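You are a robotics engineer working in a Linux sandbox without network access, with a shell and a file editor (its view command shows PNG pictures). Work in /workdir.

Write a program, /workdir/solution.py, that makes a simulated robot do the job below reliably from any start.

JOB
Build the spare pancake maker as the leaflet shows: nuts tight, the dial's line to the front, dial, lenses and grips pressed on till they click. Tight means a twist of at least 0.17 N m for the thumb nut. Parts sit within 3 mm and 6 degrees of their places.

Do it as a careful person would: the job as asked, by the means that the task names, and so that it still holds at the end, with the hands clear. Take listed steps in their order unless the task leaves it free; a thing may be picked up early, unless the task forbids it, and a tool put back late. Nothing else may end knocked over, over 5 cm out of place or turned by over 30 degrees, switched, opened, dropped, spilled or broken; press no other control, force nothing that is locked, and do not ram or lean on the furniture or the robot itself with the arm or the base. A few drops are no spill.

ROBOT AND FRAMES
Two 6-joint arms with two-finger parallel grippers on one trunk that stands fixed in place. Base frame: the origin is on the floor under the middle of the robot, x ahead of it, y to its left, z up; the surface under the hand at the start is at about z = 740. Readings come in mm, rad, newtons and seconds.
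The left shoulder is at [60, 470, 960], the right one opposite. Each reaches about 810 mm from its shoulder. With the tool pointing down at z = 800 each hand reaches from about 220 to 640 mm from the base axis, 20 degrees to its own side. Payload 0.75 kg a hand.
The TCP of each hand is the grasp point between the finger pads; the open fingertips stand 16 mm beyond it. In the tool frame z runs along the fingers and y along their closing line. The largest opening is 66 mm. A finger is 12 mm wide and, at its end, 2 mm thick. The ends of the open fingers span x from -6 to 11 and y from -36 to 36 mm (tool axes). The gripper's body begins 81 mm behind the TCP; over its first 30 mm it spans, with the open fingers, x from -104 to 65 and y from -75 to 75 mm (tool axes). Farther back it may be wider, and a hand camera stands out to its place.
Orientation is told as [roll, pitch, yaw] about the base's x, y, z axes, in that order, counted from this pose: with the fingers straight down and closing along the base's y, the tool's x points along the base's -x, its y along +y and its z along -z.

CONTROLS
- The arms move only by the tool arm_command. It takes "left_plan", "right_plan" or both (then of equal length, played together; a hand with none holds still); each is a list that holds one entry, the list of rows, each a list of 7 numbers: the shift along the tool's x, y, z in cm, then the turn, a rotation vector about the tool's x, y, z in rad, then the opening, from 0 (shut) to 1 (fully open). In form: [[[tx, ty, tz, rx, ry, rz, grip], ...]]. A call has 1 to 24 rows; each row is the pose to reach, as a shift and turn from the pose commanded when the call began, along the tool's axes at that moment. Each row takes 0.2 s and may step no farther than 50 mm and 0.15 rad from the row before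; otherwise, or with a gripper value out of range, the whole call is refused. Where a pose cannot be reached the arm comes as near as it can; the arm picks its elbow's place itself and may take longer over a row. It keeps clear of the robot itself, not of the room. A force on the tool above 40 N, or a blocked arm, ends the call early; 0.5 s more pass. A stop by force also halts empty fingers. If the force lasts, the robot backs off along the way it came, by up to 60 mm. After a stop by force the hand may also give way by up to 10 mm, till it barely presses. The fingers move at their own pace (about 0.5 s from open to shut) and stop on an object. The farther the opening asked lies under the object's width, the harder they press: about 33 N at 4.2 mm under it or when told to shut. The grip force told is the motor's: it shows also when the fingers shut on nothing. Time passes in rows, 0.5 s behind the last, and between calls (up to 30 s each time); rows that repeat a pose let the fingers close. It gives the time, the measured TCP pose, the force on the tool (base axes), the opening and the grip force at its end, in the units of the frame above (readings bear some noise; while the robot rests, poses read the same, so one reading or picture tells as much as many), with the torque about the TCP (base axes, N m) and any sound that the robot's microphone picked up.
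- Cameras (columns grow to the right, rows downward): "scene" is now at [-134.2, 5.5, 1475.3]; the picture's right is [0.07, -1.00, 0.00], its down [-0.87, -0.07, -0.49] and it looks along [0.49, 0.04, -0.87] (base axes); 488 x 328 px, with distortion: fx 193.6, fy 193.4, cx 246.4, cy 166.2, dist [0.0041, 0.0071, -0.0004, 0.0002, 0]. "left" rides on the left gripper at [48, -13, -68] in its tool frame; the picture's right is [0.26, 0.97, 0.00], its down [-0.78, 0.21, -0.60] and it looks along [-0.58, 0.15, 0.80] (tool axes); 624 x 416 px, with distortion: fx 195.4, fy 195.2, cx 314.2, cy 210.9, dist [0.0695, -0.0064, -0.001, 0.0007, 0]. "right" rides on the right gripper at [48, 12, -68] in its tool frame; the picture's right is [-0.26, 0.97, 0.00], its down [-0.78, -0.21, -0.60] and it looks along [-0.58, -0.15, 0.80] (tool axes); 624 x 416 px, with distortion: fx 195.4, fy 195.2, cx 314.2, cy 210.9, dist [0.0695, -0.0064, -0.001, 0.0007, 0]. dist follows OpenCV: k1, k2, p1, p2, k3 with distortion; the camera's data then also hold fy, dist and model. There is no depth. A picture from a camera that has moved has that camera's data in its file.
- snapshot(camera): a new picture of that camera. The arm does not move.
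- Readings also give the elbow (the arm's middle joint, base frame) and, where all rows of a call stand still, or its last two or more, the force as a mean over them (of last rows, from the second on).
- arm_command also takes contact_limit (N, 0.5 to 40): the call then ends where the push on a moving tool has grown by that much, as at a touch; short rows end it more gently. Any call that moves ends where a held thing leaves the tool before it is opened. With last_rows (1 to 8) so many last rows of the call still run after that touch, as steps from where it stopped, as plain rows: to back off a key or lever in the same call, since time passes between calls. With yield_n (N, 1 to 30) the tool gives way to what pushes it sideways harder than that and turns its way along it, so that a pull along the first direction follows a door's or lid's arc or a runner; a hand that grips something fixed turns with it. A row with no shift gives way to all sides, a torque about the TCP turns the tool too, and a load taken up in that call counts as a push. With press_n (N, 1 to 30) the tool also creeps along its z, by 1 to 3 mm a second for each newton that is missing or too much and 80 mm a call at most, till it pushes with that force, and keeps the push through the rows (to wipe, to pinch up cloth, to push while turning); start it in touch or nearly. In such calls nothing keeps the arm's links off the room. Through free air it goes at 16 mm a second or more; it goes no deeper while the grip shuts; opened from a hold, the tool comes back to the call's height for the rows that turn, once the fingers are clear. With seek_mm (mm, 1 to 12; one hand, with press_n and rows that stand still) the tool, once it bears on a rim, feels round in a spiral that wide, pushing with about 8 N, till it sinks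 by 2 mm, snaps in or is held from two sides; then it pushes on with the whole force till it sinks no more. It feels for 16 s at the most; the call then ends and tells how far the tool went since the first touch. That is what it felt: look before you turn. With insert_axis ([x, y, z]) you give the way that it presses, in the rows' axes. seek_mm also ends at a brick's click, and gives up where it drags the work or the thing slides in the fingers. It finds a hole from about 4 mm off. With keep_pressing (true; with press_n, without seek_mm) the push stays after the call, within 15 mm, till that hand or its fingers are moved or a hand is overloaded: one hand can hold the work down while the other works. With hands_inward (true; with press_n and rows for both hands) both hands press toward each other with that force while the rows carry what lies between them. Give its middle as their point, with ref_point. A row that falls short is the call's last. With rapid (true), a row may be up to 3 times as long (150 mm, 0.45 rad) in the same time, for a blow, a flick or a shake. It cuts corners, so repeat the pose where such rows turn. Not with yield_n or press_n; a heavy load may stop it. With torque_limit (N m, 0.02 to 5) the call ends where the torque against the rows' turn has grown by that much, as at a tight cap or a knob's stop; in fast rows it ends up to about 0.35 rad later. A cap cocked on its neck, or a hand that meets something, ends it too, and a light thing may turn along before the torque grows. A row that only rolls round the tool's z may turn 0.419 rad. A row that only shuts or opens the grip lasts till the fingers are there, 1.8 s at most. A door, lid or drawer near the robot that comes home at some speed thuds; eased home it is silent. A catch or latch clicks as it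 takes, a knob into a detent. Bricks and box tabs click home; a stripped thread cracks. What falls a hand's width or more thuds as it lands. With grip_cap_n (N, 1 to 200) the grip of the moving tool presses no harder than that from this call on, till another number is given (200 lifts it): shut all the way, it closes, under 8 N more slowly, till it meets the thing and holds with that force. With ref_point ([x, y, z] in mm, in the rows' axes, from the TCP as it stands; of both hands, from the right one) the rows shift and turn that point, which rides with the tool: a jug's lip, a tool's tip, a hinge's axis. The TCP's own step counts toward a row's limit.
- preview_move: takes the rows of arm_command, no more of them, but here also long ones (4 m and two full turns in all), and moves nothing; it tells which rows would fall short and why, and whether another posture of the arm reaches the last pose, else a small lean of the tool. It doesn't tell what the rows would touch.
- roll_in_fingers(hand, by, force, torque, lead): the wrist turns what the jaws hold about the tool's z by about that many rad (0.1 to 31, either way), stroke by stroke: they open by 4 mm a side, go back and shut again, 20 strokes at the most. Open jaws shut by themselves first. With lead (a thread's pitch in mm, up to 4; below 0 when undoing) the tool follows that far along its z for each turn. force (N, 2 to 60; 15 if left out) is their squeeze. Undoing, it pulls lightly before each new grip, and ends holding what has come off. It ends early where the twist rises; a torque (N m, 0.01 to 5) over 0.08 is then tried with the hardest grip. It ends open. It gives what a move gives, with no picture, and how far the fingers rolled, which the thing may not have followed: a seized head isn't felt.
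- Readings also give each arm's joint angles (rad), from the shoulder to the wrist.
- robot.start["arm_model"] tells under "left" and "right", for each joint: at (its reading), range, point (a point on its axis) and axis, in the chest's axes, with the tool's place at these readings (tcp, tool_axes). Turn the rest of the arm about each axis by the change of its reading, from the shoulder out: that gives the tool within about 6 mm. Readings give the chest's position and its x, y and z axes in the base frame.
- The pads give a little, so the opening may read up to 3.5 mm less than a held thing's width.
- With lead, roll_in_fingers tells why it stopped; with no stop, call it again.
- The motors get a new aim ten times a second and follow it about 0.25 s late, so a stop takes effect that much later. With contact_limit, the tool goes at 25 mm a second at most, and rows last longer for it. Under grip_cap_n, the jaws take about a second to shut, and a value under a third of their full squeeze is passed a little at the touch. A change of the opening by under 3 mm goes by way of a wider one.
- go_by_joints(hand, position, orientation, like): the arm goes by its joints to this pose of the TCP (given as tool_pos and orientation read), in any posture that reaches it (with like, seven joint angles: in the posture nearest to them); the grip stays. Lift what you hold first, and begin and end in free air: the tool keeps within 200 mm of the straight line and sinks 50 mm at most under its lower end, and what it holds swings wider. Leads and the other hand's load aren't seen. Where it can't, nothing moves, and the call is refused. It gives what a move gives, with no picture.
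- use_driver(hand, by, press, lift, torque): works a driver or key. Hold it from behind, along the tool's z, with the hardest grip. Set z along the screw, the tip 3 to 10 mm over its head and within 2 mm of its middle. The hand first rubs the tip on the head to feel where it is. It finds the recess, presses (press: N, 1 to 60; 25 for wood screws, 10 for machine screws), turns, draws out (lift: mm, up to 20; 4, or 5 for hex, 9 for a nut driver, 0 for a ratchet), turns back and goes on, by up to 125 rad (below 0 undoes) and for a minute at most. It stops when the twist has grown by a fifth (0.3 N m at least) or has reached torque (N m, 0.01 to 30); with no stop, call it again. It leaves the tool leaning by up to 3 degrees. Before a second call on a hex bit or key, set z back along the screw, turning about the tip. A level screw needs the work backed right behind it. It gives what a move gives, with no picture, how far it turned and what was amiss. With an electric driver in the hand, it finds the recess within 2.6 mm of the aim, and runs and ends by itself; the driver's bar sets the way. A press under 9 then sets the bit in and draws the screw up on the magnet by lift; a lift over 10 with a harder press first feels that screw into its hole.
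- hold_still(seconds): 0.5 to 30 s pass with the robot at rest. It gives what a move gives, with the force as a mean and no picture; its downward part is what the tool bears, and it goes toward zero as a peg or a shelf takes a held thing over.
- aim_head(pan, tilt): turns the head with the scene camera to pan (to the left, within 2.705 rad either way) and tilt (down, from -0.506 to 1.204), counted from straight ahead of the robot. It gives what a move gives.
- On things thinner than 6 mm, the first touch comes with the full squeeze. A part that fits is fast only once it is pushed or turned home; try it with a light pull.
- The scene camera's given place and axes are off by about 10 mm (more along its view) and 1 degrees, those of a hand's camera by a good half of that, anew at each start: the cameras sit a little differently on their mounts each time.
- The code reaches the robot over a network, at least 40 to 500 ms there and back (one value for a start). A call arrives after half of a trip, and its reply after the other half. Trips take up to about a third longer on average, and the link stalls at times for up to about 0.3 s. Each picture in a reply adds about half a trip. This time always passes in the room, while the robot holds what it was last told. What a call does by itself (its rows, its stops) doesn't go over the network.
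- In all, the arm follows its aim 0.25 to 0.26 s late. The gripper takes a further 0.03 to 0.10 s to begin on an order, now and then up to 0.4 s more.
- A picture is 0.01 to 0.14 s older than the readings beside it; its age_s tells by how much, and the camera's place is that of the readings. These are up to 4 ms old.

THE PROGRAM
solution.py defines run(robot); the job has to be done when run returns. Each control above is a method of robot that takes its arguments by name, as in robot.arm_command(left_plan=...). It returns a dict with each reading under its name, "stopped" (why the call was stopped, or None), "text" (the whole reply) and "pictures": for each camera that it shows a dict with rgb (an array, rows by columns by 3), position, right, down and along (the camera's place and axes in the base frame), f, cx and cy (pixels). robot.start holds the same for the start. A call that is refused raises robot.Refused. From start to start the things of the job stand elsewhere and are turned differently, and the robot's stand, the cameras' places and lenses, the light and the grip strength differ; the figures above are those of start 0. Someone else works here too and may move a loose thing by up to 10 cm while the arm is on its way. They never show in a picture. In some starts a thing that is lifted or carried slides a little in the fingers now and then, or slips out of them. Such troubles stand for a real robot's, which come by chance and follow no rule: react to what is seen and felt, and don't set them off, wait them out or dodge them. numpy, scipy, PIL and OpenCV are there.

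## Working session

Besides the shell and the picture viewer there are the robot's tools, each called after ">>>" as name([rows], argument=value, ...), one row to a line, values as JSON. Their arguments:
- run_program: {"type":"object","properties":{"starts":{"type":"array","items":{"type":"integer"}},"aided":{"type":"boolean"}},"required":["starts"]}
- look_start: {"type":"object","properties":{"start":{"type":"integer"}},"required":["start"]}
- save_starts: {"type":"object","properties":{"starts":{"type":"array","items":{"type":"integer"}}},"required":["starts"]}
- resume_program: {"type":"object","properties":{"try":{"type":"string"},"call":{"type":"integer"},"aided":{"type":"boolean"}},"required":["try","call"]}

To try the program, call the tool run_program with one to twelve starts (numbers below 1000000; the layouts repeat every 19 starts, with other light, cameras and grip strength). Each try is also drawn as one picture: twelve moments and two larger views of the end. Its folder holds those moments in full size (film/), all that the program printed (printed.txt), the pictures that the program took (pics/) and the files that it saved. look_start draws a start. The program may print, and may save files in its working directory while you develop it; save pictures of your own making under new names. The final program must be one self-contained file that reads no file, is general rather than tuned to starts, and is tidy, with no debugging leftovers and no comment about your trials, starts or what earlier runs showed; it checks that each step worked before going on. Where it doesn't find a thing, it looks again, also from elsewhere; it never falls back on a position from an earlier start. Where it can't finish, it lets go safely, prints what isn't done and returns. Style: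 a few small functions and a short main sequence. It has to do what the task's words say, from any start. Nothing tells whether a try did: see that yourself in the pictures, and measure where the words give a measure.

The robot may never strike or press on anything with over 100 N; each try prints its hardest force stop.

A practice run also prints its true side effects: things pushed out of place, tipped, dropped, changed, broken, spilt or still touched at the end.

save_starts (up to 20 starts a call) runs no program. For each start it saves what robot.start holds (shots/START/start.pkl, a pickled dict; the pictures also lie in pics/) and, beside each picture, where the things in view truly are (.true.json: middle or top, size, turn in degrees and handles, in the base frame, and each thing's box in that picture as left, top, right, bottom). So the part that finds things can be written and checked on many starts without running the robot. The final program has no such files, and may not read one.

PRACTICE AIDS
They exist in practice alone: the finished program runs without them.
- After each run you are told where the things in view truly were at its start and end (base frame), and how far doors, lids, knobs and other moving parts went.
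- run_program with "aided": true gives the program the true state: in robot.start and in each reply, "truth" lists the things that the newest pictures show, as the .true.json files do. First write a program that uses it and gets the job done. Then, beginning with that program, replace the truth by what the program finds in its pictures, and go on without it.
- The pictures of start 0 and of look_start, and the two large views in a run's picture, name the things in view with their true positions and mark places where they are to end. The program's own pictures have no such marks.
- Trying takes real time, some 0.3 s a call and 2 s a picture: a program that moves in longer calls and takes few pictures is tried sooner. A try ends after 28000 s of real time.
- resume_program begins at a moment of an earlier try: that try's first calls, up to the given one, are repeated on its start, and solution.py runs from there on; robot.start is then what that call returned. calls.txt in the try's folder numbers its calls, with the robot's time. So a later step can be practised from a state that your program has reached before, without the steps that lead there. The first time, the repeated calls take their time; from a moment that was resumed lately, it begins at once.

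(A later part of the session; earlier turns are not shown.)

```bash
cd /workdir; cat src/f_world.py src/g_hand.py
```

```text
# ---------------------------------------------------------------- what is known: one Kalman filter over arms and parts

class Belief:
    """One Gaussian over the small errors of several estimates."""

    def __init__(self):
        self.covariance, self.estimates = np.zeros((0, 0)), []

    def add(self, value, sigmas):
        estimate = Estimate(value, np.arange(6) + len(self.covariance))
        self.estimates.append(estimate)
        self.covariance = np.pad(self.covariance, (0, 6))
        self.blur(estimate, sigmas)
        return estimate

    def forget(self, estimate):
        kept = np.delete(np.arange(len(self.covariance)), estimate.slots)
        self.covariance = self.covariance[np.ix_(kept, kept)]
        self.estimates.remove(estimate)
        for number, other in enumerate(self.estimates):
            other.slots = np.arange(6) + 6 * number

    def scale(self, estimate, matrix):
        """Maps the error of an estimate by a matrix."""
        self.covariance[estimate.slots] = matrix @ self.covariance[estimate.slots]
        self.covariance[:, estimate.slots] = self.covariance[:, estimate.slots] @ matrix.T

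    def blur(self, estimate, sigmas, keep=1.0, axes=np.eye(6)):
        """Keeps a share of what is known about an estimate and adds new doubt along the axes."""
        self.scale(estimate, keep * np.eye(6))
        self.covariance[np.ix_(estimate.slots, estimate.slots)] += axes * np.square(sigmas) @ axes.T

    def predict(self, function, estimates):
        """A pose that depends on some estimates, and its covariance with all errors and with itself."""
        expected, slopes = function(), np.zeros((6, len(self.covariance)))
        for estimate in estimates:
            value = estimate.value
            for slot, step in zip(estimate.slots, 1e-4 * np.eye(6)):
                estimate.move(step)
                slopes[:, slot] = step_between(expected, function()) / 1e-4
                estimate.value = value
        cross = self.covariance @ slopes.T
        return expected, cross, slopes @ cross + np.diag([1e-4] * 3 + [1e-8] * 3)

    def learn(self, prediction, found):
        expected, cross, spread = prediction
        gain = cross @ np.linalg.inv(spread)
        correction = gain @ step_between(expected, found.frame)
        for estimate in self.estimates:
            estimate.move(correction[estimate.slots])
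        left = np.linalg.inv(np.linalg.inv(spread) + found.information)
        self.covariance -= gain @ (spread - left) @ gain.T
        self.covariance = (self.covariance + self.covariance.T) / 2


@dataclass(eq=False)
class Estimate:
    """A pose, or six numbers."""
    value: np.ndarray
    slots: np.ndarray

    def move(self, step):
        self.value = nudged(self.value, step) if self.value.ndim == 2 else self.value + step


def finger_mask(view, mount, opening):
    mask = np.zeros(view.hidden.shape, np.uint8)
    mask[-80:] = 1
    for side, points in itertools.product(SIDES, (WEDGE + KNUCKLE[:1], KNUCKLE)):
        pixels = view.project(carry(inverse(mount), on_finger(points, side, opening)))
        cv2.fillConvexPoly(mask, cv2.convexHull(np.rint(pixels).astype(np.int32)), 1)
    return cv2.dilate(mask, np.ones((7, 7), np.uint8)) > 0


# ---------------------------------------------------------------- a hand with its camera, and the parts that it sees

WOBBLE = np.array([1.8, 1.8, 1.0, 0.005, 0.005, 0.002])
SHOVE = np.array([1.0, 1.0, 0.0, 0.0, 0.0, 0.012])
PINCH = np.array([0.0, 0.0, 10.0])


@dataclass(eq=False)
class Part:
    """A part whose place is known relative to its carrier: the table (None), a hand or the housing.
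    Its home is where it was last picked up, and its step is the one that has built it in."""
    kind: str
    place: Estimate
    carrier: object = None
    home: np.ndarray = None
    step: object = None
    tight: bool = False
    lost: bool = False

    def frame(self):
        return self.carrier.frame() @ self.place.value if self.carrier else self.place.value

    def estimates(self):
        return [self.place] + (self.carrier.estimates() if self.carrier else [])


class Holder:
    """One hand, or both together, moving in terms of true poses."""
    hands, held = (), None

    def move(self, *legs, learn=True):
        """Goes along legs, each a list of postures and a pace, and comes to rest."""
        legs = [(np.reshape(postures, (-1, len(self.hands), 6)), pace) for postures, pace in legs]
        play({hand: hand.course([(postures[:, k], pace) for postures, pace in legs]) for k, hand in enumerate(self.hands)})
        for hand, wanted in zip(self.hands, legs[-1][0][-1]) if learn else ():
            hand.learn_sag(wanted)

    def straight(self, start, end):
        """Postures along the straight line between two poses."""
        way = step_between(start, end)
        count = int(norm(way[:3]) / 25 + norm(way[3:]) / 0.2) + 2
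        return [self.posture(frame) for frame in between(start, end, count)[1:]]

    def rise(self, height, pace=0.3):
        self.move((self.straight(self.frame(), shifted(self.frame(), UP * height)), pace))
        for hand in self.hands:
            if not hand.aim_known:
                hand.jump(hand.aim)

    def relax(self):
        """Stops pushing."""
        play({hand: [([hand.balanced(hand.joints)], 0.3)] for hand in self.hands})

    def set_opening(self, width):
        for hand in self.hands:
            hand.grip = float(np.clip(width / FULL_OPENING, 0, 1))
        play({hand: dwell(hand.aim, 4) for hand in self.hands})

    def miss(self, tool, point):
        """How far a point of the tool, and its heading, are from where they would be at that pose."""
        here = self.frame()
        return np.r_[carry(tool, point) - carry(here, point), turn_vector(tool[:3, :3] @ here[:3, :3].T)]

    def settle(self, tool, point=PINCH, within=1.0, tries=4):
        """Steps to a pose till the point is within so many mm."""
        lever = max(radius_of(self.held.kind) if self.held else 0, 40)
        for _ in range(tries):
            miss = self.miss(tool, point)
            if norm(miss[:2]) < within and abs(miss[2]) < max(within, 1) and norm(miss[3:] * (40, 40, lever)) < max(within, 1):
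                break
            self.move(([self.toward(tool, point)], 0.35))

    def tap(self, tool, point, depth):
        """Goes down through a pose and that much farther."""
        self.move(([self.toward(tool, point, depth)], 0.15), learn=False)

    def look(self):
        for hand in self.hands:
            hand.take_picture()


class Hand(Arm, Holder):
    """An arm that knows how wrong its readings are."""
    slide, slide_at = np.array([1.0, 0.15, 1.0, 0.008, 0.04, 0.015]), pose(PINCH)

    def __init__(self, robot, side, belief):
        super().__init__(robot, side)
        self.hands, self.belief, self.looked_from, self.view, self.cast = [self], belief, self.joints, None, None
        mount = inverse(tool_pose(side, self.joints)) @ View(robot.start["pictures"][side]).told
        self.offsets = belief.add(np.zeros(6), [0.04] * 6)
        self.stand = belief.add(np.eye(4), (3, 2, 2, 0, 0, 0))
        self.wobble = belief.add(np.zeros(6), WOBBLE)
        self.mount = belief.add(mount, (4, 4, 7, 0.007, 0.007, 0.007))

    def frame(self, joints=None):
        joints = self.joints if joints is None else joints
        return nudged(self.stand.value @ tool_pose(self.side, joints + self.offsets.value), self.wobble.value)

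    def camera(self):
        return self.frame() @ self.mount.value

    def estimates(self):
        return [self.offsets, self.stand, self.wobble]

    def posture(self, tools):
        bare = inverse(self.stand.value) @ tools @ inverse(nudged(np.eye(4), self.wobble.value))
        return joint_angles(self.side, bare) - self.offsets.value

    def way_to(self, tool):
        return [self.frame(joints) for joints in np.linspace(self.joints, self.posture(tool), 10)]

    def toward(self, tool, point, depth=0.0):
        """The posture for a pose nearby. Small errors of the sticky waist and elbow are made up for by the wrist.
        The depth beyond the pose is left to the shoulder alone, so that the tool passes the pose exactly."""
        change = self.posture(tool) - self.joints
        slopes = jacobian(self.side, self.joints + self.offsets.value, point)
        if np.abs(change).max() < 0.04:
            change[[0, 2]] *= np.abs(change[[0, 2]]) > (0.004, 0.007)
            free = [1, 3, 4, 5]
            left = self.miss(tool, point) - slopes[:, [0, 2]] @ change[[0, 2]]
            change[free] = np.linalg.solve(slopes[np.ix_([0, 1, 2, 5], free)], left[[0, 1, 2, 5]])
        change[1] -= depth / slopes[2, 1]
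        return self.joints + change

    def take_picture(self):
        self.view = View(self.robot.snapshot(camera=self.side)["pictures"][self.side])
        self.view.hidden = finger_mask(self.view, self.mount.value, self.opening)
        keep = 0.98 * math.exp(-norm(self.joints - self.looked_from) / 0.5)
        self.belief.blur(self.wobble, WOBBLE * math.sqrt(1 - keep ** 2), keep)
        self.wobble.value, self.looked_from = self.wobble.value * keep, self.joints


class Pair(Holder):
    """Both hands on one part. Their frame lies midway between the pinches, with x from one to the other."""
    slide, slide_at = np.array([0.5, 0.5, 0.6, 0.02, 0.005, 0.005]), np.eye(4)

    def __init__(self, hands):
        self.hands, self.ups = hands, [hand.frame()[2, :3] for hand in hands]
        self.tools = [inverse(self.frame()) @ hand.frame() for hand in hands]

    def frame(self):
        frames = [hand.frame() for hand in self.hands]
        first, second = (carry(frame, PINCH) for frame in frames)
        along = unit(second - first)
        across = unit(np.cross(sum(frame[:3, :3] @ up for frame, up in zip(frames, self.ups)), along))
        return pose((first + second) / 2, np.c_[along, across, np.cross(along, across)])

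    def estimates(self):
        return [estimate for hand in self.hands for estimate in hand.estimates()]

    def posture(self, frame):
        return [hand.posture(frame @ tool) for hand, tool in zip(self.hands, self.tools)]

    def way_to(self, frame):
        return between(self.frame(), frame, 10)

    def toward(self, frame, point, depth=0.0):
        return [hand.toward(frame @ tool, PINCH, depth) for hand, tool in zip(self.hands, self.tools)]


class Bench:
    """Both hands and all the parts."""

    def __init__(self, robot):
        self.robot, self.belief, self.parts, self.table_edges = robot, Belief(), [], None
        self.hands = [Hand(robot, side, self.belief) for side in SHOULDERS]

    def add(self, kind, frame, sigmas):
        self.parts.append(Part(kind, self.belief.add(frame, sigmas)))
        return self.parts[-1]

    def forget(self, part):
        for other in [other for other in self.parts if other.carrier is part]:
            self.forget(other)
        self.parts.remove(part)
        self.belief.forget(part.place)

    def spin(self, part, angle):
        """Takes a part to be turned by that angle from how it was thought to be."""
        part.place.value = part.place.value @ upright(0, 0, 0, angle)
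        self.belief.scale(part.place, adjoint(upright(0, 0, 0, -angle)))
        self.belief.blur(part.place, (0.5, 0.5, 0, 0, 0, 0.1))

    def inside_table(self, points):
        return -(points[..., :2] @ self.table_edges[:, :2].T + self.table_edges[:, 2]).max(-1)

    def named(self, kind):
        return next(part for part in self.parts if part.kind == kind)

    def loose(self, kind):
        return [part for part in self.parts if part.kind == kind and not part.step]

    def built_in(self, step):
        return next((part for part in self.parts if part.step is step), None)

    def hand_over(self, part, carrier, frame, sigmas):
        """From now on the part, which is at that pose, moves with the carrier."""
        part.carrier, part.place.value = carrier, inverse(carrier.frame()) @ frame if carrier else frame
        self.belief.blur(part.place, sigmas, 0)

    def leave_rest(self, part):
        """The rest that a part has lain on stays where it is."""
        for rest in [rest for rest in self.parts if rest.carrier is part]:
            self.hand_over(rest, None, rest.frame(), SHOVE)

    def loosen(self, part, scale):
        """Allows for a part's having slid in the fingers or on what it stands on."""
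        if isinstance(part.carrier, Holder):
            axes = adjoint(inverse(part.place.value) @ part.carrier.slide_at)
            self.belief.blur(part.place, part.carrier.slide * scale, axes=axes)
        else:
            self.belief.blur(part.place, SHOVE * scale)

    def predict(self, hand, part):
        return self.belief.predict(lambda: inverse(hand.camera()) @ part.frame(),
                                   {hand.mount, *hand.estimates(), *part.estimates()})

    def match(self, hand, part, tries=3):
        prediction = self.predict(hand, part)
        others = [(MODELS[other.kind], inverse(hand.camera()) @ other.frame()) for other in self.parts
                  if other is not part and norm(other.frame()[:2, 3] - part.frame()[:2, 3]) < 200]
        return prediction, fit(hand.view, MODELS[part.kind], prediction[0], prediction[2], others, tries)

    def see(self, hand, part, tries=3, surprise=math.inf):
        """Matches a part to the hand's last picture and learns from it. Returns whether it was there."""
        prediction, found = self.match(hand, part, tries)
        step = step_between(prediction[0], found.frame)
        if found.quality < 0.5 or step @ np.linalg.solve(prediction[2], step) > surprise:
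            return False
        self.belief.learn(prediction, found)
        part.lost = False
        return True

    def track(self, holder, part):
        """Sees a part, or the hot plate on it, allowing more and more for its having moved."""
        shown = [part] + [other for other in self.parts if other.carrier is part and other.kind == "plate"]
        for scale, surprise in ((0, 25), (2, math.inf), (6, math.inf)):
            self.loosen(part, scale)
            if any([self.see(hand, one, 4, surprise) for hand in holder.hands for one in shown]):
                return
        (part.carrier if part.step else part).lost = True
        raise Trouble(f"the {part.kind} is not where it was")

    def see_fingers(self, hand):
        """Learns how the camera sits on the hand from the open fingers in its last picture."""
        hand.view.hidden[:] = False
        prediction = self.belief.predict(lambda: inverse(hand.mount.value), [hand.mount])
        found = fit(hand.view, MODELS["fingers"], prediction[0], prediction[2], tries=6)
        found.information /= 4
        self.belief.learn(prediction, found)
        hand.view.hidden = finger_mask(hand.view, hand.mount.value, hand.opening)
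        return found.quality
```

```bash
cd /workdir; cat src/i_plan.py
```

```text
# ---------------------------------------------------------------- the leaflet, and how each part is held

@dataclass(eq=False)
class Step:
    """A part goes to a seat in the housing's frame. It may catch at the gates, which are heights over the seat."""
    kind: str
    seat: np.ndarray
    gates: tuple
    base: str = "housing"
    finish: str = "rest"


LEAFLET = [
    Step("fuse", upright(FUSE, PANEL, 10), (4.8,)),
    Step("thermostat", upright(0, PANEL, 10), (4.8,)),
    Step("cover", upright(0, PANEL, 10), (14, 4.8)),
    Step("green lens", upright(LAMP, PANEL, 38), (8,), "cover", "click"),
    Step("red lens", upright(-LAMP, PANEL, 38), (8,), "cover", "click"),
    Step("dial", upright(0, PANEL, 39), (11,), "thermostat", "click"),
    Step("shield", upright(0, 0, 10), (20.5,)),
    *[Step("insulator", upright(*at, 12.7), (18,)) for at in PINS],
    Step("element", upright(0, 0, 30.6), (9,)),
    Step("plate", upright(0, 0, 42), (15,)),
    *[Step("nut", upright(*at, 53), (4,), finish="screw") for at in STUDS],
    *[Step("grip", upright(*at, 47), (26,), "plate", "click") for at in PEGS],
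]


@dataclass
class Hold:
    """The part's width between the fingers, the height of the pinch, the spots as (x, y, degrees of the closing line),
    how many turns of the part look alike, how far the hand may lean, and the part's weight in N."""
    width: float
    height: float
    spots: list
    symmetry: int
    lean: float = 0.5
    weight: float = 0.0


ALL_ROUND = [(0, 0, degrees) for degrees in range(0, 180, 15)]
HOLDS = {
    "housing": Hold(4.5, 32, [(*polar(93, degrees), degrees) for degrees in (*range(-60, 21, 20), *range(70, 201, 26))], 1),
    "fuse": Hold(14, 13.5, [(0, 0, 0)], 2),
    "thermostat": Hold(34, 15.5, [(0, 0, 0)], 1),
    "cover": Hold(54, 24, [(43 * s, 0, 90) for s in SIDES], 1),
    "green lens": Hold(16, 10.5, ALL_ROUND, 24),
    "red lens": Hold(16, 10.5, ALL_ROUND, 24),
    "dial": Hold(28, 11, ALL_ROUND, 1),
    "shield": Hold(26, 14, ALL_ROUND, 3),
    "insulator": Hold(34, 11.5, ALL_ROUND, 24),
    "element": Hold(7.8, 4, [(*polar(58, degrees), degrees) for degrees in (5, 30, 150, 175)], 1),
    "plate": Hold(12, 17, [(*at, degrees) for at in PEGS for _, _, degrees in ALL_ROUND], 2, lean=0.65, weight=4.1),
    "nut": Hold(24, 13, ALL_ROUND, 24),
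    "grip": Hold(26, 18, ALL_ROUND, 24),
}


# ---------------------------------------------------------------- choosing grasps and places

HARD = 9.0


@functools.cache
def relief(kind):
    """Points on a part as it looks from above."""
    eye = 1e5 * UP
    spots = np.array([(x, y, 0) for x in np.arange(-130, 131, 2.0) for y in np.arange(-160, 131, 2.0)])
    depth = first_hit([(MODELS[kind], np.eye(4))], eye, spots - eye)[0]
    return eye + (spots - eye)[np.isfinite(depth)] * depth[np.isfinite(depth), None]


@functools.cache
def height_of(kind):
    return relief(kind)[:, 2].max()


@functools.cache
def radius_of(kind):
    return norm(relief(kind)[:, :2]).max()


def surfaces(parts):
    return np.vstack([carry(part.frame(), relief(part.kind)) for part in parts])


def under(bench, part):
    """The biggest of the bigger parts that cover the place of a part, if any."""
    for big in sorted(bench.parts, key=lambda big: -radius_of(big.kind)):
        if radius_of(big.kind) > radius_of(part.kind) and norm(surfaces([big])[:, :2] - part.frame()[:2, 3]).min() < 5:
            return big


@functools.cache
def hand_points(opening):
    """Points on the outside of the fingers and under the gripper's body and camera."""
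    finger = [(x + along * (16 - z) / 50, out * (2 + 0.36 * (16 - z)), z)
              for z in (16, 12, 8, 3, -3, -10, -20, -34, -50, -65)
              for x, along, out in ((-5, -18, 0.3), (1, -2, 1), (7, 10, 1), (7, 10, 0))]
    body = [(x, y, -81) for x in np.linspace(-104, 65, 9) for y in np.linspace(-75, 75, 8)]
    camera = [(x, y, -62) for x in (45, 70) for y in (-30, 0, 30)]
    return np.vstack([on_finger(finger, side, opening) for side in SIDES] + [body, camera])


@functools.cache
def grasps(kind):
    """The tool poses, in the part's frame, at which it can be held."""
    hold = HOLDS[kind]
    return np.array([pose((x, y, hold.height), about_z(math.radians(degrees + flip)) @ about_y(lean) @ DOWN) @ pose(-PINCH)
                     for (x, y, degrees), flip, lean in itertools.product(hold.spots, (-90, 90), np.arange(-5, 6) * 0.12)
                     if abs(lean) < hold.lean])


def turns(count):
    return np.array([upright(0, 0, 0, 2 * math.pi * k / count) for k in range(count)])


def strain(bench, tools):
    """For both hands, the cost of working at tool poses: near the joints' limits, leaning, or seeing from aslant."""
    costs = []
    for hand in bench.hands:
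        joints = hand.posture(tools)
        slack = np.maximum(np.minimum(joints - LOWEST, HIGHEST - joints) - 0.05, 1e-9)
        sight = (tools[..., 2, :3] * hand.mount.value[:3, 2]).sum(-1)
        costs.append((0.06 / slack).sum(-1) + 3 * np.arccos(np.clip(-tools[..., 2, 2], -1, 1)) + (1 + sight))
    return np.array(costs)


def awkwardness(bench, tools, opening, things):
    """The strain, and the cost of coming close to the points of other things."""
    costs = strain(bench, tools)
    usable = costs.min(0) < HARD
    points = np.einsum("nij,pj->npi", tools[usable][:, :3, :3], hand_points(opening)) + tools[usable][:, None, :3, 3]
    gaps = np.minimum(cKDTree(things).query(points, distance_upper_bound=12)[0], points[..., 2] - TABLE + 6)
    costs[:, usable] += 6 / np.maximum(gaps.min(1, initial=12) - 1, 1e-9) - 0.5
    return costs


def pick_costs(bench, part):
    """Hands x grasps."""
    others = [other for other in bench.parts if other is not part]
    opening = min(HOLDS[part.kind].width + 14, FULL_OPENING)
    return awkwardness(bench, part.frame() @ grasps(part.kind), opening, surfaces(others))


def seat_costs(bench, step, site):
    """Hands x grasps x turns of the seat, with the housing at that site and built up to that step."""
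    hold, earlier = HOLDS[step.kind], LEAFLET[:LEAFLET.index(step)]
    things = [carry(site @ done.seat, relief(done.kind)) for done in earlier] + [carry(site, relief("housing"))]
    things += [surfaces([part]) for part in bench.parts if part.kind in ("rest", "plate", "shield") and not part.carrier
               and part.kind != step.kind]
    tools = site @ step.seat @ turns(hold.symmetry) @ grasps(step.kind)[:, None]
    distinct, index = np.unique(tools.reshape(-1, 4, 4).round(3) + 0.0, axis=0, return_inverse=True)
    return awkwardness(bench, distinct, hold.width + 6, np.vstack(things))[:, index.reshape(tools.shape[:2])]


@dataclass
class Plan:
    """A hand takes a part to a goal. First the blockers must leave the area, which is given as discs (x, y, radius)."""
    cost: float
    part: Part
    hand: Hand
    grasp: np.ndarray
    goal: np.ndarray
    blockers: tuple = ()
    area: np.ndarray = None


def best_plan(bench, part, goals, costs):
    """The cheapest entry of the costs, which are hands x grasps x goals."""
    hand, grasp, goal = np.unravel_index(costs.argmin(), costs.shape)
    return Plan(costs.min(), part, bench.hands[hand], grasps(part.kind)[grasp], goals[goal])


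def direct_plan(bench, part, step, site):
    """The best way to take a part straight to its seat. The goal is given in the housing's frame."""
    costs = pick_costs(bench, part)[..., None] + seat_costs(bench, step, site)
    return best_plan(bench, part, step.seat @ turns(HOLDS[part.kind].symmetry), costs)


def screw_plan(bench, nut):
    """The best way to hold a nut for turning it, which is from straight above."""
    costs = np.where(grasps("nut")[:, 2, 2] < -0.999, pick_costs(bench, nut), np.inf)
    return best_plan(bench, nut, [None], costs[..., None])


def pair_plans(bench, part, step, site):
    """The best way to take the hot plate to its seat by both pegs: a plan for each hand."""
    costs = pick_costs(bench, part)[..., None] + seat_costs(bench, step, site)
    goals, ends, options = step.seat @ turns(2), np.sign(grasps(part.kind)[:, 0, 3]), []
    lugs = np.einsum("nji,nj->ni", grasps(part.kind)[:, :3, :3], ends[:, None] * (*STUDS[1], 0) - grasps(part.kind)[:, :3, 3])
    costs += 1.5 * ((lugs[:, 0] < 15) | (lugs[:, 0] > 58))[:, None]
    for goal in range(2):
        way = between(part.frame(), site @ goals[goal], 12)[1:-1, None] @ grasps(part.kind)
        costs[..., goal] += strain(bench, way).max(1) / 4
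    for end, goal in itertools.product(SIDES, range(2)):
        allowed = [(np.arange(2) == hand)[:, None] & (ends == end * side) for hand, side in enumerate(SIDES)]
        options.append([best_plan(bench, part, goals[goal:], np.where(own, costs[..., goal], np.inf)[..., None])
                        for own in allowed])
    return min(options, key=lambda plans: sum(plan.cost for plan in plans))


def movable(part):
    return radius_of(part.kind) < 65 and not part.step


def set_down_spots(bench, part, keep_clear):
    """Places where a part could stand: on the table, and on the hot plate once that is in."""
    grid = np.array([(x, y, TABLE) for x in range(240, 620, 25) for y in range(-500, 501, 25)], float)
    margin, plate = radius_of(part.kind), bench.named("plate")
    room = cKDTree(surfaces([other for other in bench.parts if not movable(other) and other is not part])[:, :2]).query(grid[:, :2])[0]
    for disc in keep_clear:
        room = np.minimum(room, norm(grid[:, :2] - disc[:2]) - disc[2])
    spots = grid[(room > margin + 35) & (bench.inside_table(grid) > margin + 15)]
    on_plate = carry(plate.frame(), [(x, y, 5) for x in range(-50, 51, 25) for y in range(-50, 51, 25) if abs(x * y) < 2000])
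    return np.vstack([spots, on_plate]) if plate.step else spots


def relay_plan(bench, part, onward, keep_clear=()):
    """The best way to set a part down somewhere else, given the costs (hands x grasps) of going on from there.
    Small parts may have to make room for it, unless it is itself making room."""
    spots, reach = set_down_spots(bench, part, keep_clear), radius_of(part.kind)
    if not len(spots):
        raise Trouble(f"there is no room to set the {part.kind} down")
    others = [other for other in bench.parts if movable(other) and other is not part]
    blocked = np.array([[norm(other.frame()[:2, 3] - spot[:2]) < reach + radius_of(other.kind) + 35 for other in others]
                        for spot in spots], bool)
    taking, plans = pick_costs(bench, part)[..., None], []
    for spot, blockers in zip(spots, blocked):
        goals = pose(spot) @ turns(8)
        there = strain(bench, goals @ grasps(part.kind)[:, None])
        later = np.minimum((there + onward[..., None]).min((0, 1)), (1 if len(keep_clear) else 4) * HARD)
        trouble = norm(spot - part.frame()[:3, 3]) / 300 + blockers.sum() * (1e3 if len(keep_clear) else 3)
        plans.append(best_plan(bench, part, goals, taking + there + later + trouble))
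        plans[-1].blockers, plans[-1].area = list(itertools.compress(others, blockers)), [(*spot[:2], reach)]
    return min(plans, key=lambda plan: plan.cost)


# ---------------------------------------------------------------- dragging the big parts to where the arms reach them

FOOTPRINTS = {
    "housing": np.array([(0, 0, 96), *[(x, y, 25) for x in (-35, 0, 35) for y in (-100, -137)], *[(*at, 15) for at in STUDS]]),
    "plate": np.array([(0, 0, 96), *[(*at, 20) for at in PEGS], *[(*at, 15) for at in STUDS]]),
}
FRICTION_SPREADS = {"housing": (-20j, 85), "plate": (0j, 80)}


def pivots(kind):
    return np.unique(np.array(HOLDS[kind].spots) * (1, 1, 0), axis=0)


def covered(kind, frames):
    """The discs (x, y, radius) that a part covers at many poses."""
    centres = np.einsum("...ij,pj->...pi", frames[..., :2, :2], FOOTPRINTS[kind][:, :2]) + frames[..., None, :2, 3]
    return np.concatenate([centres, 0 * centres[..., :1] + FOOTPRINTS[kind][:, 2:]], -1)


def trails(bench, part, pivot):
    """The ways (ways x stages of poses) in which a part trails over the table when dragged by the pivot along arcs."""
    first, (centre, spread) = complex(*carry(part.frame(), pivot)[:2]), FRICTION_SPREADS[part.kind]
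    ends, bulges = np.array(list(itertools.product([complex(x, y) - first for x in range(220, 620, 20)
                                                    for y in range(-380, 381, 20)], (-0.5j, 0, 0.5j)))).T
    shares, lever = np.linspace(0, 1, 9), centre - complex(*pivot[:2])
    paths = first + ends[:, None] * shares * (1 + bulges[:, None] * (1 - shares))
    yaws = np.full(paths.shape, yaw_of(part.frame()))
    for k, shift in enumerate(np.diff(paths).T):
        yaws[:, k + 1] = yaws[:, k] - (shift * np.conj(lever * np.exp(1j * yaws[:, k]))).imag / (abs(lever) ** 2 + spread ** 2)
    ways = np.tile(upright(0, 0), (*paths.shape, 1, 1))
    ways[..., :3, :3] = Rotation.from_rotvec(yaws.reshape(-1, 1) * UP).as_matrix().reshape(*paths.shape, 3, 3)
    ways[..., 0, 3], ways[..., 1, 3] = paths.real, paths.imag
    ways = ways @ pose(-pivot)
    discs = covered(part.kind, ways[:, ::4])
    margins = (bench.inside_table(discs) - discs[..., 2]).min(2)
    return ways[margins.min(1) >= np.minimum(margins[:, 0], -5)]


def in_the_way(outline, discs):
    """For each way: whether it comes nearer to a part's outline than is safe, and than it is now."""
    gaps = (outline.query(discs[..., :2])[0] - discs[..., 2]).min(-1)
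    return gaps.min(-1) < np.minimum(20, gaps[..., 0] - 3)


def stretch_costs(frames, points, easy=45):
    """Hands x frames x points: how hard it is to reach points of many frames."""
    places = np.einsum("nij,pj->npi", frames[:, :2, :3], points) + frames[:, None, :2, 3]
    distance = norm(places - np.array(list(SHOULDERS.values()))[:, None, None, :2])
    return (np.maximum(distance - 530, 0) / easy) ** 2


def pair_costs(frames):
    """How hard it is to hold the hot plate by both pegs, at many poses."""
    left, right = stretch_costs(frames, pivots("plate"), 60)
    return (left + right[:, ::-1]).min(1)


def pickup_costs(bench, sites):
    """How hard it is at best to lift the hot plate from beside the housing, with the housing at each of the sites."""
    plate = bench.named("plate")
    ends = np.vstack([trails(bench, plate, pivot)[:, -1] for pivot in pivots("plate")] + [[plate.frame()]])
    costs = pair_costs(ends) + 9 * np.maximum(-ends[:, 1, 3] * np.sign(plate.frame()[1, 3]), 0)
    ends, costs = ends[costs < 12][::3], costs[costs < 12][::3]
    room = np.ones((len(sites), len(ends)), bool)
    for own, other in itertools.product(covered("housing", sites).swapaxes(0, 1), covered("plate", ends).swapaxes(0, 1)[:3]):
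        room &= cdist(own[:, :2], other[:, :2]) > own[0, 2] + other[0, 2] + 25
    return np.where(room, costs, 20).min(1)


def site_costs(bench, steps, sites):
    """How hard the remaining steps would be with the housing at each of the sites."""
    total = pair_costs(sites) + pickup_costs(bench, sites)
    for step in [step for step in steps if step.kind != "plate"]:
        spots = carry(step.seat, pivots(step.kind))
        fetching = stretch_costs(np.array([part.frame() for part in bench.loose(step.kind)]), np.zeros((1, 3))).min((1, 2))
        handing_over = (fetching > max(fetching.min(), 6)) * (2 if step.kind in ("nut", "grip") else 6)
        total += (stretch_costs(sites, spots).min(-1) + handing_over[:, None]).min(0)
        if step.finish == "screw":
            total += stretch_costs(sites, spots, 20).min((0, 2))
    return total


def drag_plan(bench, part, end_costs):
    """The best way to drag a part, given the costs of ending at many poses. Its goal is the whole way."""
    options = [(pivot, way) for pivot in pivots(part.kind) for way in trails(bench, part, pivot)]
    ways, taking, plans = np.array([way for _, way in options]), pick_costs(bench, part), []
    costs = end_costs(ways[:, -1]) + norm(np.diff(ways[..., :2, :], axis=1) * (400, 0, 0, 1)).sum((1, 2)) / 200
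    order = np.argsort(costs)[:3000]
    others = [other for other in bench.parts if other is not part and not other.step]
    blocked = np.array([in_the_way(cKDTree(surfaces([other])[:, :2]), covered(part.kind, ways[order])) for other in others])
    costs = costs[order] + [1.5 if movable(other) else 30 for other in others] @ blocked
    for k in np.argsort(costs)[:600]:
        pivot, way = options[order[k]]
        there = norm(grasps(part.kind)[:, :2, 3] - pivot[:2]) < 15
        holding = np.full(taking.shape, np.inf)
        holding[:, there] = taking[:, there] + strain(bench, way[1:, None] @ grasps(part.kind)[there]).max(1)
        plans.append(best_plan(bench, part, [way], holding[..., None] / 2 + costs[k]))
        plans[-1].blockers = list(itertools.compress(others, blocked[:, k]))
        plans[-1].area = covered(part.kind, way).reshape(-1, 3)
    return min(plans, key=lambda plan: plan.cost)
```

```bash
cd /workdir; cat src/j_find.py src/m_main.py
```

```text
# ---------------------------------------------------------------- finding the parts by their colours

CELL = 2.5
FLOOR = np.stack(np.meshgrid(np.arange(150, 800, CELL), np.arange(-700, 700, CELL), TABLE, indexing="ij"), -1)[:, :, 0]
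LARGEST_FIRST = ["housing", "plate", "shield", "element", "cover", "thermostat", "insulator", "grip", "dial", "fuse",
                 "nut", "red lens", "green lens"]


def tones(rgb):
    """Brightness, red against blue, and green against both."""
    red, green, blue = np.moveaxis(np.log(np.asarray(rgb, np.float32) + 8), -1, 0)
    return np.stack([(red + green + blue) / 3, red - blue, green - (red + blue) / 2], -1)


def contrast(seen):
    return np.nan_to_num((seen - tones(BLUE)) / (0.4, 0.15, 0.15)).astype(np.float32)


def likeness(seen, colours):
    wanted = tones(np.nan_to_num(colours, nan=180))
    vivid = norm(wanted[..., 1:] - tones(BLUE)[1:])[..., None]
    return np.exp(-0.5 * (((seen - wanted) / ((0.45, 0.07, 0.06) + vivid * (0, 0.22, 0.2))) ** 2).sum(-1))


class Sight:
    """A hand's last picture in tones, corrected so that the table has its own, to be read at points in the room."""

    def __init__(self, hand):
        self.hand, self.view, self.image = hand, hand.view, tones(hand.view.rgb)
        if hand.cast is None:
            seen = self.at(FLOOR[50:-50:3, 100:-100:3]).reshape(-1, 3)
            seen = seen[seen[:, 1] <= np.nanmedian(seen[:, 1])]
            hand.cast = np.median(seen, 0) - tones(BLUE)
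        self.image -= hand.cast

    def at(self, points):
        """The tones where the points show; not a number where they do not."""
        points = carry(inverse(self.hand.camera()), points)
        return np.where(self.view.shows(points)[..., None], self.view.colours(self.view.project(points), self.image), np.nan)

    def candidates(self, kind, level):
        """Places at that height over the table that show about the right patch of colour, the best first."""
        colour, height, kernel = patch_of(kind)
        places = FLOOR + UP * level
        score = cv2.filter2D(np.nan_to_num(likeness(self.at(places + UP * height), colour)), -1, kernel)
        peaks = (score >= cv2.dilate(score, np.ones((len(kernel) // 2,) * 2))) & (score > 0.2)
        return places[peaks][np.argsort(-score[peaks])]

    def best_pose(self, kind, frame, slack, count, company=()):
        """Draws a part, with the (kind, pose in its frame) in its company, turned in so many ways, and shifts each
        drawing over the picture by up to slack cells. Returns how much contrast the best one explains, and its pose."""
        eye, cell = self.hand.camera()[:3, 3], (radius_of(kind) + height_of(kind) / 2 + 6) / 28
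        span = np.arange(-28 - slack, 29 + slack) * cell
        points = np.stack(np.meshgrid(span, span, height_of(kind) / 2, indexing="ij"), -1)[:, :, 0] + frame[:3, 3]
        seen, rays = contrast(self.at(points)), points[slack:slack + 57, slack:slack + 57].reshape(-1, 3) - eye
        blur, results = norm(frame[:3, 3] - eye) / self.view.focal[0] / cell, []
        for turned in frame @ turns(count)[:max(count // HOLDS[kind].symmetry, 1)]:
            bodies = [(MODELS[kind], turned)] + [(MODELS[name], turned @ place) for name, place in company]
            colour = np.nan_to_num(first_hit(bodies, eye, rays)[1], nan=180).reshape(57, 57, 3)
            drawn = contrast(tones(cv2.GaussianBlur(colour, (0, 0), blur)))
            gains = 2 * cv2.matchTemplate(seen, drawn, cv2.TM_CCORR) - (drawn ** 2).sum()
            x, y = np.unravel_index(gains.argmax(), gains.shape)
            near = cv2.dilate(norm(drawn), np.ones((9, 9))) > 0.5
            share = gains.max() / ((seen[x:x + 57, y:y + 57][near] ** 2).sum() + 1)
            results.append((gains.max(), share, shifted(turned, (cell * (x - slack), cell * (y - slack), 0))))
        return max(results, key=lambda result: result[0])[1:]

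    def shows(self, kind, frame):
        """The share of a part that would show, if it is near enough to be made out."""
        points = carry(inverse(self.hand.camera()) @ frame, relief(kind)[::3])
        return self.view.shows(points).mean() * (norm(points.mean(0)) < 400 + 2.5 * radius_of(kind))

    def bare_table(self):
        """Points on the table where nothing stands."""
        blue = (likeness(self.at(FLOOR), BLUE) > 0.5) & (norm(FLOOR - self.hand.camera()[:3, 3]) < 500)
        return FLOOR[cv2.morphologyEx(blue.astype(np.uint8), cv2.MORPH_OPEN, np.ones((9, 9))) > 0]


def company_of(bench, part):
    return [(other.kind, other.place.value) for other in bench.parts if other.carrier is part]


@functools.cache
def patch_of(kind):
    """A part's main colour, how high that lies, and a filter that answers to it however the part is turned."""
    points = relief(kind)
    colours = np.nan_to_num(first_hit([(MODELS[kind], np.eye(4))], 1e5 * UP, points - 1e5 * UP)[1], nan=180)
    colour = np.median(colours, 0)
    points = points[(colours == colour).all(1)]
    rings = np.arange(0, 1.1 * np.percentile(norm(points[:, :2]), 80) + 14, CELL)
    share = np.minimum(np.histogram(norm(points[:, :2]), rings)[0] * 4 / (math.pi * np.diff(rings ** 2)), 1)
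    radius = np.hypot(*np.meshgrid(*[np.r_[-rings[:0:-1], rings]] * 2))
    kernel = np.interp(radius, rings[1:] - CELL / 2, share)
    centred = (kernel - kernel[radius <= rings[-1]].mean()) * (radius <= rings[-1])
    return colour, np.median(points[:, 2]), centred / (centred * kernel).sum()


def missing(bench):
    wanted = Counter(["housing"] + [step.kind for step in LEAFLET])
    return wanted - Counter(part.kind for part in bench.parts if not part.lost)


def orient(bench, sight, part):
    """Checks how a part is turned, which its edges alone do not settle."""
    angle = yaw_of(sight.best_pose(part.kind, part.frame(), 0, 48, company_of(bench, part))[1]) - yaw_of(part.frame())
    if abs(wrap(angle, 2 * math.pi / HOLDS[part.kind].symmetry)) > 0.14:
        before = bench.match(sight.hand, part)[1].quality
        bench.spin(part, angle)
        if bench.match(sight.hand, part)[1].quality < before:
            bench.spin(part, -angle)
        bench.see(sight.hand, part)


def confirm(bench, hand, part, frame):
    """Takes a part to be at a pose where its colours show. Returns whether its edges show there too."""
    bench.hand_over(part, None, frame, (100, 100, 0.3, 0.002, 0.002, 0.1))
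    prediction = bench.predict(hand, part)
    line_of_sight = unit(inverse(prediction[0])[:3, 3])
    across = (np.eye(3) - np.outer(line_of_sight, line_of_sight)) / (2 + radius_of(part.kind) / 15) ** 2
    bench.belief.learn(prediction, Fit(prediction[0], np.pad(across, (0, 3)), 0, 0))
    return bench.see(hand, part, 5)


def adopt(bench, sight, kind, frame, company):
    """Takes on a new part if it can be confirmed."""
    part = bench.add(kind, frame, np.zeros(6))
    for name, place in company:
        bench.add(name, place, np.zeros(6)).carrier = part
    if not under(bench, part) and confirm(bench, sight.hand, part, frame):
        orient(bench, sight, part)
    else:
        bench.forget(part)


def discover(bench, sight, kind, level=0.0, company=()):
    """Looks for parts of a kind where the known parts do not explain the picture."""
    eye, found = sight.hand.camera()[:3, 3], []

    def explained(place):
        rays = place + [(*polar(radius_of(kind) / 2, angle), patch_of(kind)[1]) for angle in range(0, 360, 45)] - eye
        known = [(MODELS[part.kind], part.frame()) for part in bench.parts if (part.kind, kind) != ("rest", "element")]
        return (first_hit(known, eye, rays)[2] > 0).mean() > 0.3
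    for place in sight.candidates(kind, level):
        if len(found) < 5 and sight.shows(kind, pose(place)) > 0.6 and not explained(place):
            found.append(sight.best_pose(kind, pose(place), 8, 24, company))
    for score, frame in sorted(found, key=lambda pair: -pair[0]):
        if score > 0.3 and missing(bench)[kind] and sight.shows(kind, frame) > 0.85 and not explained(frame[:3, 3]):
            adopt(bench, sight, kind, frame, company)


def discover_element(bench, sight, kind):
    """The element lies on its rest at first. Once it has left that, it may also lie on the table."""
    level, taken = height_of("rest"), bench.loose("rest")
    discover(bench, sight, kind, level, [] if taken else [("rest", pose(-UP * level))])
    if taken and missing(bench)[kind]:
        discover(bench, sight, kind)


def find_again(bench, sight, housing):
    """Looks for the housing, with all that is built into it, round where it was."""
    before = housing.frame()
    score, frame = sight.best_pose("housing", before, 16, 48, company_of(bench, housing))
    if score > 0.3 and sight.shows("housing", frame) > 0.6 and not confirm(bench, sight.hand, housing, frame):
        bench.hand_over(housing, None, before, 20 * SHOVE)


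def scan(bench, hand):
    """Matches the known parts to the hand's last picture, and looks in it for those that are missing.
    What was taken for a small part on the table, but belongs to a big one, is forgotten."""
    sight = Sight(hand)
    for kind in LARGEST_FIRST:
        for part in bench.loose(kind):
            if part.lost:
                find_again(bench, sight, part)
            elif sight.shows(kind, part.frame()) > 0.5:
                bench.see(hand, part, 4, 40)
    for kind in LARGEST_FIRST * (not any(part.lost for part in bench.parts)):
        for part in bench.loose(kind):
            if not part.carrier and under(bench, part):
                bench.forget(part)
        if missing(bench)[kind]:
            (discover_element if kind == "element" else discover)(bench, sight, kind)
    return sight


# ---------------------------------------------------------------- the job

LOOKOUTS = [(375, 90, 1140, -0.26, 0.2), (490, 330, 1050, -0.26, 0.17), (330, 150, 1010, -0.26, 0.1),
            (330, 380, 1000, -0.1, 0.1), (450, 270, 960, -1.9, 0), (430, 250, 960, 1.3, 0)]
MORE_LOOKOUTS = [(450, 100, 980, -0.26, 0.2), (560, 400, 980, 0.3, 0.2), (400, 80, 940, -1.5, 0), (420, 480, 960, 1.3, 0),
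                 (540, 250, 950, -1.3, 0), (280, 60, 930, -0.3, 0), (400, 300, 930, -2.7, 0)]
ATTEMPTS = 10


def lookouts(bench, places):
    """Each hand with its poses for looking round. The places are (x, y, z, yaw, lean) for the left hand."""
    return [(hand, hand_pose(hand.side, (x, side * y, z), side * yaw) @ pose(rotation=about_y(-lean)))
            for hand, side in zip(bench.hands, (1, -1)) for x, y, z, yaw, lean in places]


def look_from(bench, hand, tool):
    hand.grip = 1.0
    travel(bench, hand, tool)
    hand.look()
    bench.see_fingers(hand)
    return scan(bench, hand)


def survey(bench):
    """Finds the parts and the table's outline, and learns how wrong the arms' readings are."""
    for hand in bench.hands:
        hand.jump(hand.posture(parking(hand)))
    bare = np.vstack([look_from(bench, *lookout).bare_table() for lookout in lookouts(bench, LOOKOUTS)])
    bench.table_edges = ConvexHull(np.vstack([bare[bare[:, 0] < 600], surfaces(bench.parts)])[:, :2]).equations
    for part in bench.parts:
        bench.loosen(part, 1.5 * (part.carrier is None))


def search(bench):
    """Looks for what is lost or missing, first from where its last known place shows best."""
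    lost = [part for part in bench.parts if part.lost]
    near = lost[0].frame()[:3, 3] if lost else np.array([450, 0, TABLE])
    for part in lost:
        if part.kind != "housing":
            bench.leave_rest(part)
            bench.forget(part)

    def remoteness(lookout):
        place = carry(inverse(lookout[1] @ lookout[0].mount.value), near)
        return norm(place) * (3 - 2 * unit(place)[2])
    for lookout in sorted(lookouts(bench, LOOKOUTS + MORE_LOOKOUTS), key=remoteness):
        if missing(bench):
            look_from(bench, *lookout)
    if missing(bench):
        raise Trouble("not found: " + ", ".join(missing(bench)))


def clear_for(bench, plan):
    """Moves the parts that are in a plan's way, each to where it can be taken from later."""
    site = plan.goal[-1] if plan.part.kind == "housing" else bench.named("housing").frame()
    for part in plan.blockers:
        step = [step for step in LEAFLET if step.kind == part.kind][::-1][bench.loose(part.kind)[::-1].index(part)]
        relay(bench, relay_plan(bench, part, seat_costs(bench, step, site).min(2), plan.area))
    return plan


def better_site(bench, steps):
    """A plan for moving the housing if that is needed now. The hot plate will cover the wall that it is moved by."""
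    housing = bench.named("housing")

    def needs(site):
        if steps[0].kind == "plate":
            return site_costs(bench, steps, site[None])[0] / 2
        return seat_costs(bench, steps[0], site).min()
    if bench.loose("plate") and needs(housing.frame()) > 2.6:
        plan = drag_plan(bench, housing, lambda sites: site_costs(bench, steps, sites))
        if needs(housing.frame()) > needs(plan.goal[-1]) + 1.2:
            return plan


def advance(bench, steps):
    """Does what the first of the steps needs next."""
    step, site, parts = steps[0], bench.named("housing").frame(), bench.loose(steps[0].kind)
    if bench.built_in(step):
        return screw_down(bench, bench.built_in(step))
    move = better_site(bench, steps)
    if move:
        return drag(bench, clear_for(bench, move))
    if step.kind == "plate":
        plans = pair_plans(bench, parts[0], step, site)
    else:
        plans = [min((direct_plan(bench, part, step, site) for part in parts), key=lambda plan: plan.cost)]
    if max(plan.cost for plan in plans) < HARD:
        fit_part(bench, plans, step)
    elif step.kind == "plate":
        drag(bench, clear_for(bench, drag_plan(bench, parts[0], lambda ends: 2 * pair_costs(ends))))
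    else:
        onward = seat_costs(bench, step, site).min(2)
        plans = [relay_plan(bench, part, onward) for part in parts]
        relay(bench, clear_for(bench, min(plans, key=lambda plan: plan.cost)))


def free_hands(bench):
    """Puts back what a failed step has left in the hands, and opens them. What has slipped out counts as lost."""
    for part in [part for part in bench.parts if isinstance(part.carrier, Holder)]:
        holder = part.carrier
        holder.relax()
        empty = [hand for hand in holder.hands if hand.opening < 2]
        for hand in empty:
            hand.weight, hand.grip = 0.0, 0.6
        if len(empty) < len(holder.hands):
            holder.rise(25)
            put_down(bench, holder, part.home)
        else:
            bench.hand_over(part, None, upright(*part.frame()[:2, 3]), SHOVE)
            holder.held, part.lost = None, True
    for hand in bench.hands:
        if hand.grip == 0:
            let_go(hand, max(hand.opening, 20) + 8)


def to_do(bench):
    return [step for step in LEAFLET if not bench.built_in(step) or step.finish == "screw" and not bench.built_in(step).tight]


def work(bench):
    """Gets the hands free and the parts known, and goes on with the leaflet."""
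    if bench.table_edges is None:
        survey(bench)
    free_hands(bench)
    search(bench)
    advance(bench, to_do(bench))


def withdraw(bench):
    free_hands(bench)
    for hand in bench.hands:
        park(hand)


def succeeds(action, bench):
    try:
        action(bench)
    except (Trouble, bench.robot.Refused) as trouble:
        print("Setback:", trouble)
        return False
    return True


def run(robot):
    bench, attempts = Bench(robot), Counter()
    while to_do(bench) and attempts[to_do(bench)[0]] < ATTEMPTS:
        attempts[to_do(bench)[0]] += 1
        succeeds(work, bench)
    any(succeeds(withdraw, bench) for _ in range(3))
    left = [step.kind for step in to_do(bench)]
    print("Not done: " + ", ".join(left) if left else "The pancake maker is built.")
```

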